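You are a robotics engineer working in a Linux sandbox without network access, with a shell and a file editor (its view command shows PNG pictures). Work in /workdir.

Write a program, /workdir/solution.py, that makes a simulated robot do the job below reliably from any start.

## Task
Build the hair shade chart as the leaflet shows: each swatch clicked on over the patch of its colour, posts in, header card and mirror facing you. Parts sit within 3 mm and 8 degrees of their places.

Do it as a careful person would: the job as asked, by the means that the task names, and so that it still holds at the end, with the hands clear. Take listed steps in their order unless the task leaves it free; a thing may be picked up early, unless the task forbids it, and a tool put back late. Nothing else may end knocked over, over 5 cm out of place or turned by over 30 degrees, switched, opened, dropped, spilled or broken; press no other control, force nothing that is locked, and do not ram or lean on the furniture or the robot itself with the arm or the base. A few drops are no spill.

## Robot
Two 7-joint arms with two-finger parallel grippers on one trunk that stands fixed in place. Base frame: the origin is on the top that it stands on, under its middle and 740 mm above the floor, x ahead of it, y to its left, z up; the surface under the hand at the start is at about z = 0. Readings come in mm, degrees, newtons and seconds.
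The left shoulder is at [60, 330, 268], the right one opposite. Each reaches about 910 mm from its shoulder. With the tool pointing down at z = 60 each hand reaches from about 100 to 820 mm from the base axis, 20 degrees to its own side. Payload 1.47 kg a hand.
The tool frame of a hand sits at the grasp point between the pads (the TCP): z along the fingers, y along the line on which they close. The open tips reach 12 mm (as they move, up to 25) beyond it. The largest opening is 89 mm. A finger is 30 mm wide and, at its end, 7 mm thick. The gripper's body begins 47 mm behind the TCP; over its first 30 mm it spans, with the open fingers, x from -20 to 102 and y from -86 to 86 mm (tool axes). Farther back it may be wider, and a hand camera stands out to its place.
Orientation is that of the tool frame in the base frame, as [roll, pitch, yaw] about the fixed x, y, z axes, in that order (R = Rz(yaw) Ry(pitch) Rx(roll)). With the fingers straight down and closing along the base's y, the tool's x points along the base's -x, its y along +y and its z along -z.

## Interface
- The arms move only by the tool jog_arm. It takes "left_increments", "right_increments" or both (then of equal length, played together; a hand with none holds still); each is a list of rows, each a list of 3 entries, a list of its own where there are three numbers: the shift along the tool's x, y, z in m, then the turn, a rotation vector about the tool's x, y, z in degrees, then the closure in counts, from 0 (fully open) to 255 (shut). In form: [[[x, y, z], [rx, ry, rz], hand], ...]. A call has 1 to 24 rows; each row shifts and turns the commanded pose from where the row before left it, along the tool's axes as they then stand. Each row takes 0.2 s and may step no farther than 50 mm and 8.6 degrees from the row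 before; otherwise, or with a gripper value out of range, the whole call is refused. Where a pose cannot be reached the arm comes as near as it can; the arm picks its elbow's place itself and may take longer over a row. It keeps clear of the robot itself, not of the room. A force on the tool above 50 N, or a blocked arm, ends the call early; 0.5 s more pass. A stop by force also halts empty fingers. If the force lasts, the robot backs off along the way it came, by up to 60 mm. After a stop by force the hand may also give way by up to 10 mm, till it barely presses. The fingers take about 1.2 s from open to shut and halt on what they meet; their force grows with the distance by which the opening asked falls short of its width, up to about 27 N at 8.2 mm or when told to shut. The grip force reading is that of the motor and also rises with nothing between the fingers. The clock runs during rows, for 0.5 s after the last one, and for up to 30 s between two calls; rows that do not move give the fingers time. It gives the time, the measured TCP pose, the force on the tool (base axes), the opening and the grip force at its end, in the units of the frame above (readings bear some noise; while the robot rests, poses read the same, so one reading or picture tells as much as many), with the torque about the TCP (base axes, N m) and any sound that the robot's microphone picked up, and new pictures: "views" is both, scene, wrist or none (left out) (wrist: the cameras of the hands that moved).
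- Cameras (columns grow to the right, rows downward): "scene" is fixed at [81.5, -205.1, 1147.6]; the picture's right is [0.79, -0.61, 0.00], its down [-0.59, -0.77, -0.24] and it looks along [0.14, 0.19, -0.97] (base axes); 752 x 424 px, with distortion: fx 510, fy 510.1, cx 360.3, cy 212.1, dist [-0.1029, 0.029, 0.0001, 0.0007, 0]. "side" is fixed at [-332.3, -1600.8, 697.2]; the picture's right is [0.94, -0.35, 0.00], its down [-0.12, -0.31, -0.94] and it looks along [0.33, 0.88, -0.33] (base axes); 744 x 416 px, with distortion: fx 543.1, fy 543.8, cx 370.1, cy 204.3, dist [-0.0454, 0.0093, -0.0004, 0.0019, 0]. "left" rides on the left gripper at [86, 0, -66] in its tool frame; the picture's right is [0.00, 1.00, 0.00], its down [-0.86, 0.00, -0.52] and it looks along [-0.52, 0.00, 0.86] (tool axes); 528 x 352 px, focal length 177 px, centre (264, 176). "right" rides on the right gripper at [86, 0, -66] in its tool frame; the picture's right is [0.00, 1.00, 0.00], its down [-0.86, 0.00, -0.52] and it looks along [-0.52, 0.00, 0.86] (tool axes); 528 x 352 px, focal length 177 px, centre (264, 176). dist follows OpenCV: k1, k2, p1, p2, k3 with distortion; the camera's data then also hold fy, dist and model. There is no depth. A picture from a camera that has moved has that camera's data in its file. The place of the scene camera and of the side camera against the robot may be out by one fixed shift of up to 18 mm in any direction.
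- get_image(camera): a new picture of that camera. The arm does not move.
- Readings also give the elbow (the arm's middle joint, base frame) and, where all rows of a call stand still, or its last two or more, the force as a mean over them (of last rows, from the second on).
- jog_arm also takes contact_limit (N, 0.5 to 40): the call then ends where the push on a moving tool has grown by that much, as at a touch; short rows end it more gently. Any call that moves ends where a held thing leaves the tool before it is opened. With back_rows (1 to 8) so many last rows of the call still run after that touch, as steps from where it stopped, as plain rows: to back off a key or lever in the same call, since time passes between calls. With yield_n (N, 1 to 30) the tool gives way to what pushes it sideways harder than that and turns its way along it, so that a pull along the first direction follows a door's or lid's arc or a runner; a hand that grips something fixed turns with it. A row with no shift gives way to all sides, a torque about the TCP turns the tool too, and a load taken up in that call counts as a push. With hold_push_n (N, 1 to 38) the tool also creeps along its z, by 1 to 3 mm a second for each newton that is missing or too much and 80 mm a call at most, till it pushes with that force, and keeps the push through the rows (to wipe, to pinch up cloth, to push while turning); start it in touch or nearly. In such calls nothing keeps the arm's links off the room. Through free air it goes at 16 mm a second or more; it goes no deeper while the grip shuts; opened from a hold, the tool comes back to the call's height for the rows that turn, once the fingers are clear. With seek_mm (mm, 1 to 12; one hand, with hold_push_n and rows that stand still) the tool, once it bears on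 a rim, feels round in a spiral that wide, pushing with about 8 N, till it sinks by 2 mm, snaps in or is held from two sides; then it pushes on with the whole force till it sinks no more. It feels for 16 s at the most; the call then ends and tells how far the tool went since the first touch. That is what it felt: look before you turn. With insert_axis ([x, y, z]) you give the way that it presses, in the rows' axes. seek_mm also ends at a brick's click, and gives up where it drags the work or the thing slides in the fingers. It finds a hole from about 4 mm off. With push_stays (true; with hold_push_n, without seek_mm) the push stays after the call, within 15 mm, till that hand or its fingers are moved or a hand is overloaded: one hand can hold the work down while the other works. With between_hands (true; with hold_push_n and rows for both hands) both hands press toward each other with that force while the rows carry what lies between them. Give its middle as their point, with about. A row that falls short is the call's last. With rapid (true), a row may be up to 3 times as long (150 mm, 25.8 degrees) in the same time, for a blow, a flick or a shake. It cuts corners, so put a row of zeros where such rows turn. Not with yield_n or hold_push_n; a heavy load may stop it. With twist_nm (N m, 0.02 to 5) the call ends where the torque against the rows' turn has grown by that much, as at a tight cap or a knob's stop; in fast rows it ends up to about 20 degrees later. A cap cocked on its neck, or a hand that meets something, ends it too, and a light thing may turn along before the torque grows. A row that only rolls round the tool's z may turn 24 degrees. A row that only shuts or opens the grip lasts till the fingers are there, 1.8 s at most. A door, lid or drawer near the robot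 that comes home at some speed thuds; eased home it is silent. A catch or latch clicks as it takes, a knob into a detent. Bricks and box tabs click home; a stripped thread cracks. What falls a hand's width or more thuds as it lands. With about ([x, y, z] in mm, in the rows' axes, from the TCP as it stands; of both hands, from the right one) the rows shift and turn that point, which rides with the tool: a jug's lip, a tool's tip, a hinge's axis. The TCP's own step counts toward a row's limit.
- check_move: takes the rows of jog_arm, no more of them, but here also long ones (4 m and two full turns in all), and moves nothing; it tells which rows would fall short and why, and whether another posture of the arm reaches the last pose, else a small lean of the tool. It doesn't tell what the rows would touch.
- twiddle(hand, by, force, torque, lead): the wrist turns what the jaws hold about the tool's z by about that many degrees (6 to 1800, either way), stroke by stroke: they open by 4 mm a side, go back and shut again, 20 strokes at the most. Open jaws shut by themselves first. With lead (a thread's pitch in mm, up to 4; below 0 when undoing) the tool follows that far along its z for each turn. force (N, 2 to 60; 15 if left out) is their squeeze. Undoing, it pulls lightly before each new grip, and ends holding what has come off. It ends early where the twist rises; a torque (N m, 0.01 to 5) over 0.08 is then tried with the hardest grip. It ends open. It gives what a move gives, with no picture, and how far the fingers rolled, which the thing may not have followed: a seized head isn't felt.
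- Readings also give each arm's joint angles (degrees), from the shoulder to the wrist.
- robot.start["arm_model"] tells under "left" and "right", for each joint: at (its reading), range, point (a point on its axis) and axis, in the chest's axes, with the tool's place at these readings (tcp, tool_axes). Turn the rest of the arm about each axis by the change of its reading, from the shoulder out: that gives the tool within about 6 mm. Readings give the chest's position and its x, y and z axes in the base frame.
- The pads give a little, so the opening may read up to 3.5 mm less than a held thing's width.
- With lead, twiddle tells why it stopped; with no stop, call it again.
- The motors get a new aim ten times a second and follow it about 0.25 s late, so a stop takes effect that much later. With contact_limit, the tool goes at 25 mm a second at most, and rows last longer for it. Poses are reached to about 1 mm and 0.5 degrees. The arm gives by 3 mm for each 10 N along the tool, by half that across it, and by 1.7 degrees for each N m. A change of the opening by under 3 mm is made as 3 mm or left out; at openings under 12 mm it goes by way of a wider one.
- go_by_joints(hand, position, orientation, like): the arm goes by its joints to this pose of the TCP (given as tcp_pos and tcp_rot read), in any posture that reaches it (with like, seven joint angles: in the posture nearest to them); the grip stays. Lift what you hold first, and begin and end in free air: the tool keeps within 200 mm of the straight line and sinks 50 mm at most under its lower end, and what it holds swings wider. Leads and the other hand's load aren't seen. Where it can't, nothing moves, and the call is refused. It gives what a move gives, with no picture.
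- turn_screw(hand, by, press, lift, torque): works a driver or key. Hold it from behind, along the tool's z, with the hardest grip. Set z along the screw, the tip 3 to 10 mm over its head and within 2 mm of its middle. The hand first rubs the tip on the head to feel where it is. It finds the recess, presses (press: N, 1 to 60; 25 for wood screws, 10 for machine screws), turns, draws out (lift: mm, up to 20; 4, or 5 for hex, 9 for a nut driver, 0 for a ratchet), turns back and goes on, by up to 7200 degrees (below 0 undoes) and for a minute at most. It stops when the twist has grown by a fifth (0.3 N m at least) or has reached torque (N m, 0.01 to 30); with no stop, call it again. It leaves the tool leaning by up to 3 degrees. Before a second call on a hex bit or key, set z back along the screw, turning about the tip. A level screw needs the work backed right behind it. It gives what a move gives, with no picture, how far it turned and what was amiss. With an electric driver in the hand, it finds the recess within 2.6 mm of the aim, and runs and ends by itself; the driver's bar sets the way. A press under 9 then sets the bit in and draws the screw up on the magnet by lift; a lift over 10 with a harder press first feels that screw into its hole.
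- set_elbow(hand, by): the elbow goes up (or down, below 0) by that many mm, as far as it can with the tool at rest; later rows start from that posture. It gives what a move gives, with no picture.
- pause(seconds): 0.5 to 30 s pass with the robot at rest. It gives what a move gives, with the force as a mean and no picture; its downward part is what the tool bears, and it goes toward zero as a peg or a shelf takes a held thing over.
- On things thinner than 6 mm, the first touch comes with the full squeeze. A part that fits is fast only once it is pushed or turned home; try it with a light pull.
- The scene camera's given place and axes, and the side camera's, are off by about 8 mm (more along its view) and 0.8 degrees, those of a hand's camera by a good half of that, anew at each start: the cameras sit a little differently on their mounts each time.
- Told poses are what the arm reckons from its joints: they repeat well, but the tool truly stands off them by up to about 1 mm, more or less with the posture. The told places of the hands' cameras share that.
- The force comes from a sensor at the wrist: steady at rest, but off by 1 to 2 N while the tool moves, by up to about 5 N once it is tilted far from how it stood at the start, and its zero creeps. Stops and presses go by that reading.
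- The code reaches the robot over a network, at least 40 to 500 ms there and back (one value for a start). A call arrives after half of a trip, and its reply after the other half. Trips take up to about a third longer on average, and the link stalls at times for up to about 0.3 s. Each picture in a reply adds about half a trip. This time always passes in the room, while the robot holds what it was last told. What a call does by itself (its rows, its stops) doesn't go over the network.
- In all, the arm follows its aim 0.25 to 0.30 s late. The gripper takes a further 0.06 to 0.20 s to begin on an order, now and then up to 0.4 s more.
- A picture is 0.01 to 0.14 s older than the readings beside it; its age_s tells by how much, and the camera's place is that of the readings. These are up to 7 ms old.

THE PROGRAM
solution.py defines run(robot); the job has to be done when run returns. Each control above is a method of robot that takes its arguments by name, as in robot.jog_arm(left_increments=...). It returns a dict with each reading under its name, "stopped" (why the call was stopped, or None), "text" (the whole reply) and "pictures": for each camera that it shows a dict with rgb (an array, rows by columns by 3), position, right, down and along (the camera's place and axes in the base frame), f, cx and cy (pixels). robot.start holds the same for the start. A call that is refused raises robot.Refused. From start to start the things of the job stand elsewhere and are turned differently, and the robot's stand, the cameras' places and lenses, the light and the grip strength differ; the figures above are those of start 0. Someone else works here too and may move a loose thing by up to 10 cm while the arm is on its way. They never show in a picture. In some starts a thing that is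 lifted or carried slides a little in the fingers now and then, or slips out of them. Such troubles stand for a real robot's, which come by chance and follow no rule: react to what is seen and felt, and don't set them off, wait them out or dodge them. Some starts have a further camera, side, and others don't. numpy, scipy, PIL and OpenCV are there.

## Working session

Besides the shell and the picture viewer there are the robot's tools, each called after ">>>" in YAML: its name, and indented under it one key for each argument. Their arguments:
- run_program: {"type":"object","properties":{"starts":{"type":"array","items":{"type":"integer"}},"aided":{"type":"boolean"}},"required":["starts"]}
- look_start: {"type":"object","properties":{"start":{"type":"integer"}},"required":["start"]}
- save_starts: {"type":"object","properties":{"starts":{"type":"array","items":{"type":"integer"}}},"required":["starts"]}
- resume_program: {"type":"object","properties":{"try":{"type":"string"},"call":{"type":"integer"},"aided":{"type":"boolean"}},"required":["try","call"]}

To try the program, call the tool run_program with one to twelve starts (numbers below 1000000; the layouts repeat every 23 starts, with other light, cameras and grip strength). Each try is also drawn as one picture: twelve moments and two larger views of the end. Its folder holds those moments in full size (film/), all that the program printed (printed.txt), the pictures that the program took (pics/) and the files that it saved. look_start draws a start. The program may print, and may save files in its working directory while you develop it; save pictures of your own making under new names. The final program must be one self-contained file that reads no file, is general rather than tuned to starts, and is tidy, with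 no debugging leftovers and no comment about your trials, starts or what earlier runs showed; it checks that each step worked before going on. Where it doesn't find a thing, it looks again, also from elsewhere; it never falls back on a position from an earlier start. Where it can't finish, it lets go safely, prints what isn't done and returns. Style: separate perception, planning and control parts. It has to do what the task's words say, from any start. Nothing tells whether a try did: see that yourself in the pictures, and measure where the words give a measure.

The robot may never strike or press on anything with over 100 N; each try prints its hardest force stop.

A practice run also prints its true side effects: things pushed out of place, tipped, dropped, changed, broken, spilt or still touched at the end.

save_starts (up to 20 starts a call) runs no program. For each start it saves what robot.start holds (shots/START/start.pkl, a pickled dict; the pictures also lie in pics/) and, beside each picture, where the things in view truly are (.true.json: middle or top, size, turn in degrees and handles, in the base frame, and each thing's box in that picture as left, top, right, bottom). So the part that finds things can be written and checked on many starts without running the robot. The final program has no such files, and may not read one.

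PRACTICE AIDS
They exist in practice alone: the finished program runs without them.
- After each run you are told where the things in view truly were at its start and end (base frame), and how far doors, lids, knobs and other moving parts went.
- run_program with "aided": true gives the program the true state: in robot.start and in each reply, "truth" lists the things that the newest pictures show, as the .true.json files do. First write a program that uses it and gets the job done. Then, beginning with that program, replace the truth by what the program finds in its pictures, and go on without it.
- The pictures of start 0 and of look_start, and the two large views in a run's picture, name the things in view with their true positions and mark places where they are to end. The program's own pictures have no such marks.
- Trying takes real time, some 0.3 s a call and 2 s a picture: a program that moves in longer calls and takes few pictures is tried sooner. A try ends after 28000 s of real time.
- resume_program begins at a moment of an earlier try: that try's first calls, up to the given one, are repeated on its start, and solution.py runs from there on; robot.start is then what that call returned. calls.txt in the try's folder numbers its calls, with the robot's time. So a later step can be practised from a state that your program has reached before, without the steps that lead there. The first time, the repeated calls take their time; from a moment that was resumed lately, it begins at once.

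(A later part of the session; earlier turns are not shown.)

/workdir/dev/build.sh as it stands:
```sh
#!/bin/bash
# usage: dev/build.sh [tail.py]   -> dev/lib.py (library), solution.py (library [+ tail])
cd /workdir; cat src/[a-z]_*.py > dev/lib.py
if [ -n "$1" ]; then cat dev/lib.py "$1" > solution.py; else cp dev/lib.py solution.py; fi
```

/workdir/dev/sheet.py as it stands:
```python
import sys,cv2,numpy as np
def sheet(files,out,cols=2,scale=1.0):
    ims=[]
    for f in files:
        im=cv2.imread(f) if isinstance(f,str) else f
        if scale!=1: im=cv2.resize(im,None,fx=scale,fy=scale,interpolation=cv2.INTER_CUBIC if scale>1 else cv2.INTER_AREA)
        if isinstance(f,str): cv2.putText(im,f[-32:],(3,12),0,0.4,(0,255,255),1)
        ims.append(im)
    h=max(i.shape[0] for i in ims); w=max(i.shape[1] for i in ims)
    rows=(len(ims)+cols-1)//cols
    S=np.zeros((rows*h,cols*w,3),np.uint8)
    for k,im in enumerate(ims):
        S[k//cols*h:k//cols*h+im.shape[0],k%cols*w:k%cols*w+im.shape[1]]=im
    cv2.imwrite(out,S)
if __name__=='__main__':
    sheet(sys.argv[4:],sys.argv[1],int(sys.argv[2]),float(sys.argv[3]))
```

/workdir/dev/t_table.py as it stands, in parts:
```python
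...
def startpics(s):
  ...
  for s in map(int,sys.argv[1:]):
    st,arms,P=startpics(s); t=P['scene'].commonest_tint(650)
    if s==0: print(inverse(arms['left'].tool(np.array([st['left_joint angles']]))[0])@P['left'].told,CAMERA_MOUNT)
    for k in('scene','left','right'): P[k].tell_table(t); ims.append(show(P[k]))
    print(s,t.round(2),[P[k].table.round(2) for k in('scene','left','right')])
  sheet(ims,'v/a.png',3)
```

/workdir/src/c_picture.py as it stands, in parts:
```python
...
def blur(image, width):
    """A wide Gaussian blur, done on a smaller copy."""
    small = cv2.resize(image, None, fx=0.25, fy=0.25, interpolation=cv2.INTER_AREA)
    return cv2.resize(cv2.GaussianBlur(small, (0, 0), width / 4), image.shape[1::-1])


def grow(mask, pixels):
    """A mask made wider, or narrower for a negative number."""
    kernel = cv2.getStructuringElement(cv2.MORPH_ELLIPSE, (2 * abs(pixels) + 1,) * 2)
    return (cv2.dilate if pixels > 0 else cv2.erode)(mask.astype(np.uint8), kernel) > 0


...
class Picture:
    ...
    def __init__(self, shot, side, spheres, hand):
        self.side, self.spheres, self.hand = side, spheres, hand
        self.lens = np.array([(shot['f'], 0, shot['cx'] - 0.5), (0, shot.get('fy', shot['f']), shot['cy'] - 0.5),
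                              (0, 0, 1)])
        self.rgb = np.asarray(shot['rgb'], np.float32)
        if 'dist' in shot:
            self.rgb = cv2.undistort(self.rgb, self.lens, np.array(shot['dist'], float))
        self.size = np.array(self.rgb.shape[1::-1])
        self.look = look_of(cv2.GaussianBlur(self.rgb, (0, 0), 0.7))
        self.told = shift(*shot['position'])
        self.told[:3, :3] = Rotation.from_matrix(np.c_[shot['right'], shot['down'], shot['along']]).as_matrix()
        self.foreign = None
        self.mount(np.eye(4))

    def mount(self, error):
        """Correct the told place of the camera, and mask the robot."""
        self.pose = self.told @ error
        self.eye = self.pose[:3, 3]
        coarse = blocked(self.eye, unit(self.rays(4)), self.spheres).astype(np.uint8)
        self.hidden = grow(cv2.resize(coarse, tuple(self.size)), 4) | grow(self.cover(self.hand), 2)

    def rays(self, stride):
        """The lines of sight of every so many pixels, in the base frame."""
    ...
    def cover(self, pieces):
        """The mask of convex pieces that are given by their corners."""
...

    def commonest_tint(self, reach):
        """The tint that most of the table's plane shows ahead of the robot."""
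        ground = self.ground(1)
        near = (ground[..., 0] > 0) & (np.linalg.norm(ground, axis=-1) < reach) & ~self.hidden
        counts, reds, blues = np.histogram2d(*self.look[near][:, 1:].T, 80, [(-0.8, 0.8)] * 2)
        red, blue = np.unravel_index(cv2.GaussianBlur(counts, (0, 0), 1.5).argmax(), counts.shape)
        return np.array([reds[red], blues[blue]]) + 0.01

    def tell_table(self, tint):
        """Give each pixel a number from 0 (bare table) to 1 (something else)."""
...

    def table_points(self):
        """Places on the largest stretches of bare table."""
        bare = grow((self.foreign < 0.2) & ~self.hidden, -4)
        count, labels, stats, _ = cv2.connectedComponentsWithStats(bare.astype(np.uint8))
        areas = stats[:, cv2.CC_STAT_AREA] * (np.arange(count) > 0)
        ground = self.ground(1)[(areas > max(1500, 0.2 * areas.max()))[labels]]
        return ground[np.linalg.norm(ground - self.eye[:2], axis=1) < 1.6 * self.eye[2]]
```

View /workdir/v/a.png

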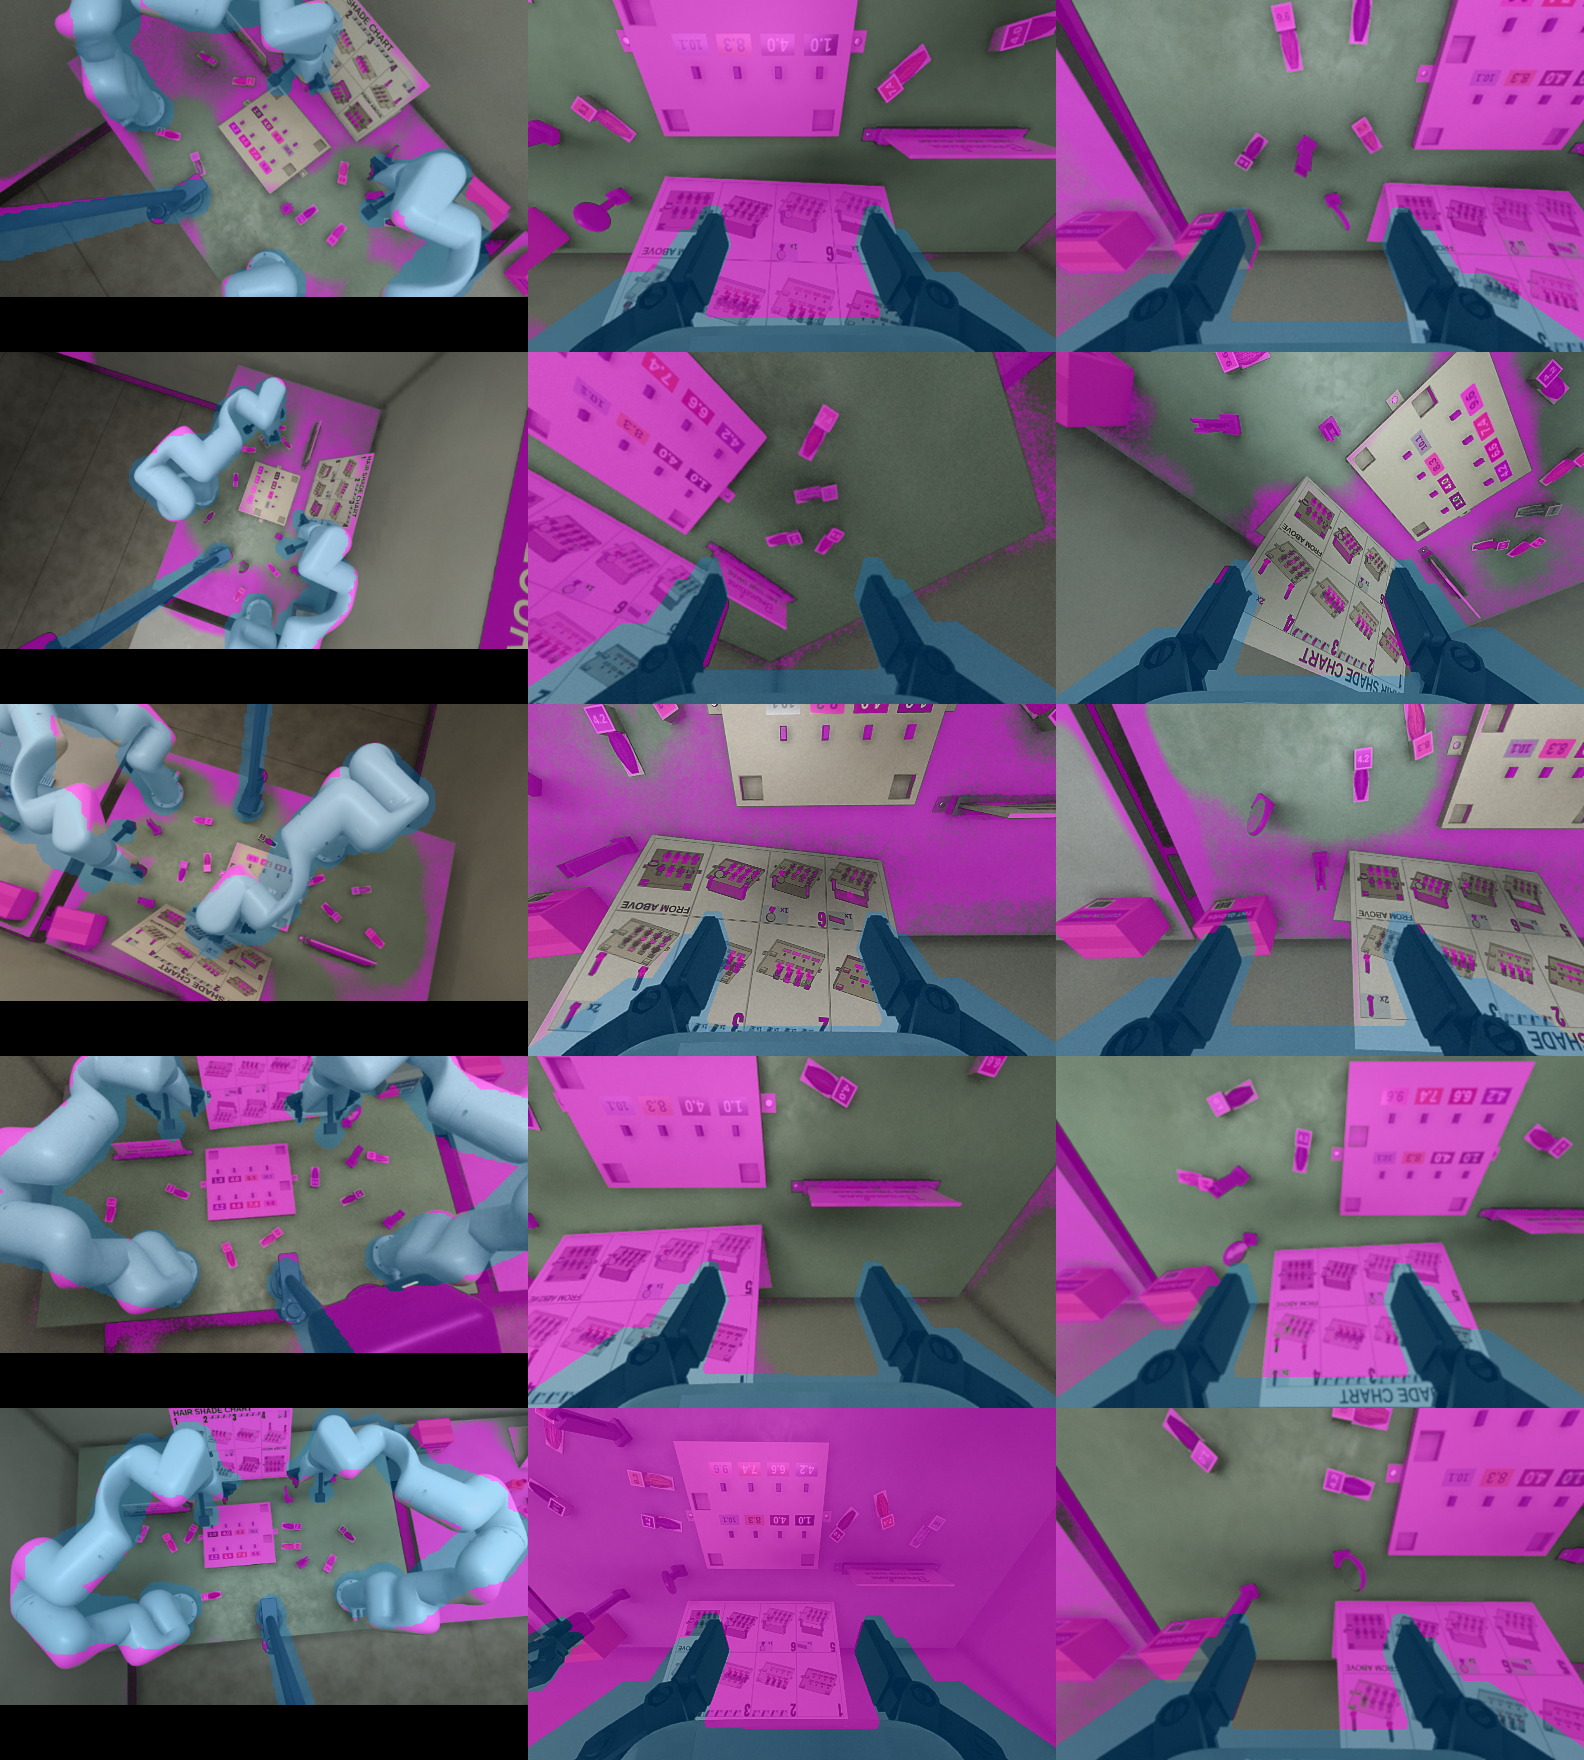

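```bash
cd /workdir && cat > /tmp/z.py <<'E'
import sys; sys.path.insert(0,'dev')
from t_table import *
ims=[]
for s,k in((0,'scene'),(9,'right'),(21,'left'),(2,'left'),(5,'right')):
    st,arms,P=startpics(s); p=P[k]; l=cv2.resize(p.look,(528,352))
    ims.append(cv2.resize(p.rgb,(528,352))[:,:,::-1].astype(np.uint8))
    for c in(1,2): ims.append(cv2.applyColorMap(((l[...,c]+.3)/.45*255).clip(0,255).astype(np.uint8),cv2.COLORMAP_TURBO))
sheet(ims,'v/a.png',3)
E
python /tmp/z.py
```

```text
(no output)
```

View /workdir/v/a.png

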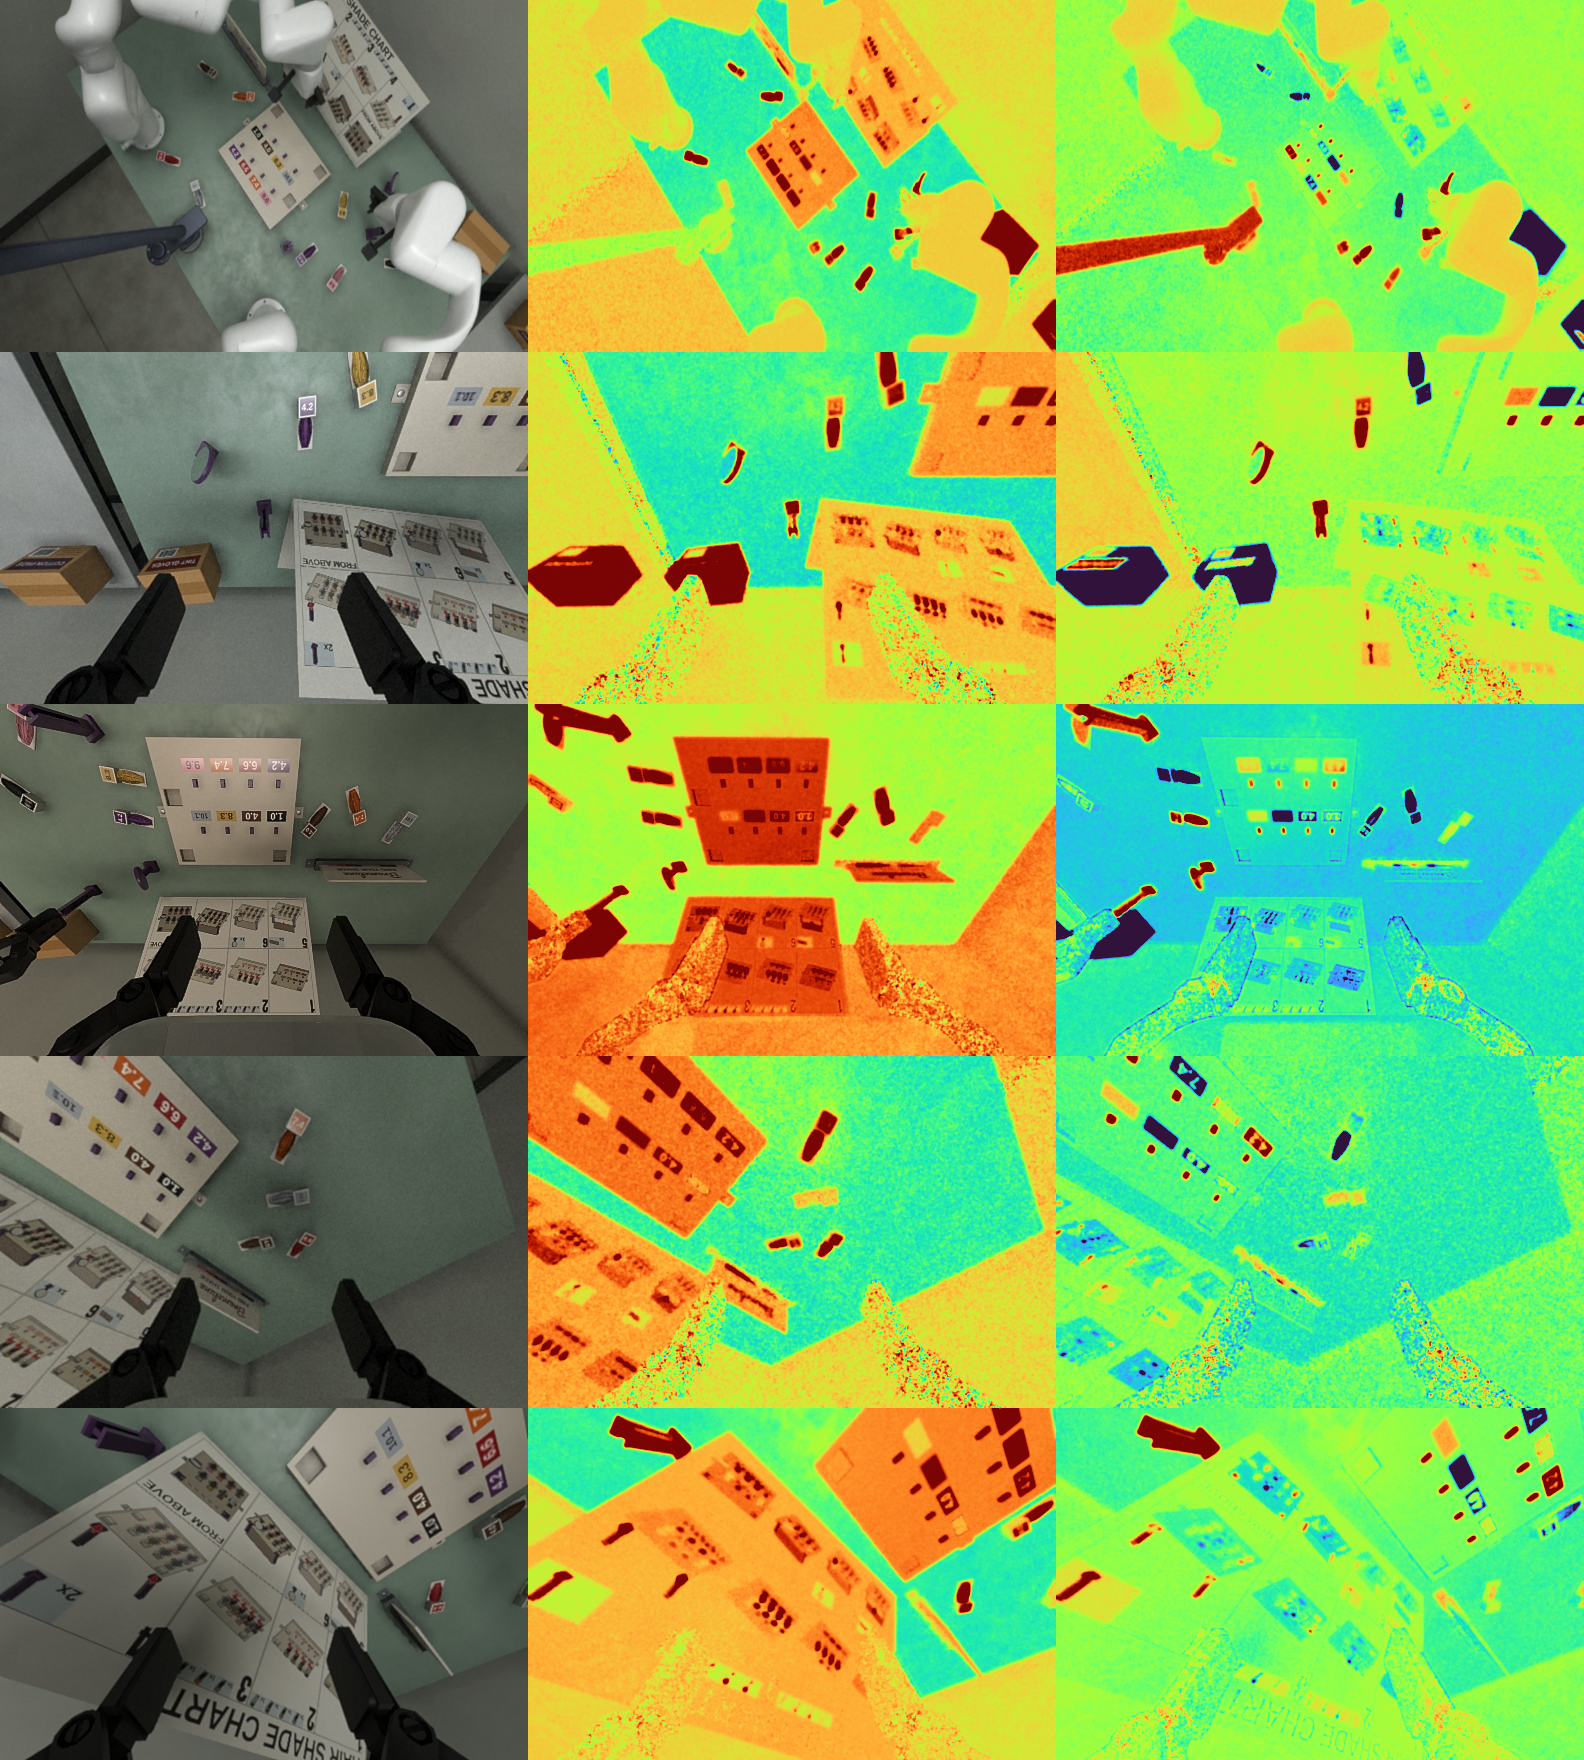

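```bash
cd /workdir && python - <<'E'
s=open('src/c_picture.py').read()
a=s.index('    def commonest_tint'); b=s.index('    def table_points')
s=s[:a]+'''    def tell_table(self):
        """Give each pixel a number from 0 (bare table) to 1 (something else).

        The table is the least red of the large surfaces.  Its look is followed
        through shade and glare from the pixels around.
        """
        smooth = cv2.GaussianBlur(self.look, (0, 0), 2)
        lit = ~self.hidden & grow(smooth[..., 0] > np.median(smooth[..., 0][~self.hidden]) - 0.9, -3)
        bare = grow(lit & (smooth[..., 1] < np.percentile(smooth[..., 1][lit], 3) + 0.04), -1)
        self.table = np.median(smooth[bare if bare.any() else lit], 0)
        for _ in range(3):
            weight = bare.astype(np.float32)
            off = self.look - (blur(self.look * weight[..., None], 16) + 0.05 * self.table) / (blur(weight, 16)[..., None] + 0.05)
            off[..., 0] /= np.where(off[..., 0] > 0, 0.25, 0.6)
            off[..., 1] /= np.where(off[..., 1] > 0, 0.045, 0.09)
            off[..., 2] /= 0.08
            distance = np.linalg.norm(off, axis=-1)
            bare = grow(cv2.GaussianBlur(distance, (0, 0), 1.5) < 1.0, -1) & ~self.hidden
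        return (distance - 1.1).clip(0, 1)

'''+s[b:]
s=s.replace("        self.foreign = None\n","")
s=s.replace("grow(self.cover(self.hand), 2)\n","grow(self.cover(self.hand), 2)\n        self.foreign = self.tell_table()\n")
open('src/c_picture.py','w').write(s)
s=open('dev/t_table.py').read()
s=s.replace("; t=P['scene'].commonest_tint(650)","").replace("P[k].tell_table(t); ","").replace("t.round(2),","").replace("    if s==0: print(inverse","    if s==-1: print(inverse")
open('dev/t_table.py','w').write(s)
E
dev/build.sh; python dev/t_table.py 0 2 9 5 21
```

```text
0 [array([ 4.74, -0.13, -0.11], dtype=float32), array([ 4.46, -0.14, -0.14], dtype=float32), array([ 4.83, -0.13, -0.09], dtype=float32)]
2 [array([ 4.7 , -0.1 , -0.12], dtype=float32), array([ 4.49, -0.13, -0.14], dtype=float32), array([ 4.61, -0.18, -0.1 ], dtype=float32)]
9 [array([ 4.55, -0.04, -0.17], dtype=float32), array([ 4.6 , -0.13, -0.1 ], dtype=float32), array([ 4.9 , -0.14, -0.08], dtype=float32)]
5 [array([ 4.46, -0.15, -0.08], dtype=float32), array([ 4.67, -0.1 , -0.15], dtype=float32), array([ 4.48, -0.14, -0.12], dtype=float32)]
21 [array([ 4.8 , -0.18, -0.08], dtype=float32), array([ 4.47, -0.07, -0.18], dtype=float32), array([ 4.72, -0.1 , -0.14], dtype=float32)]
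```

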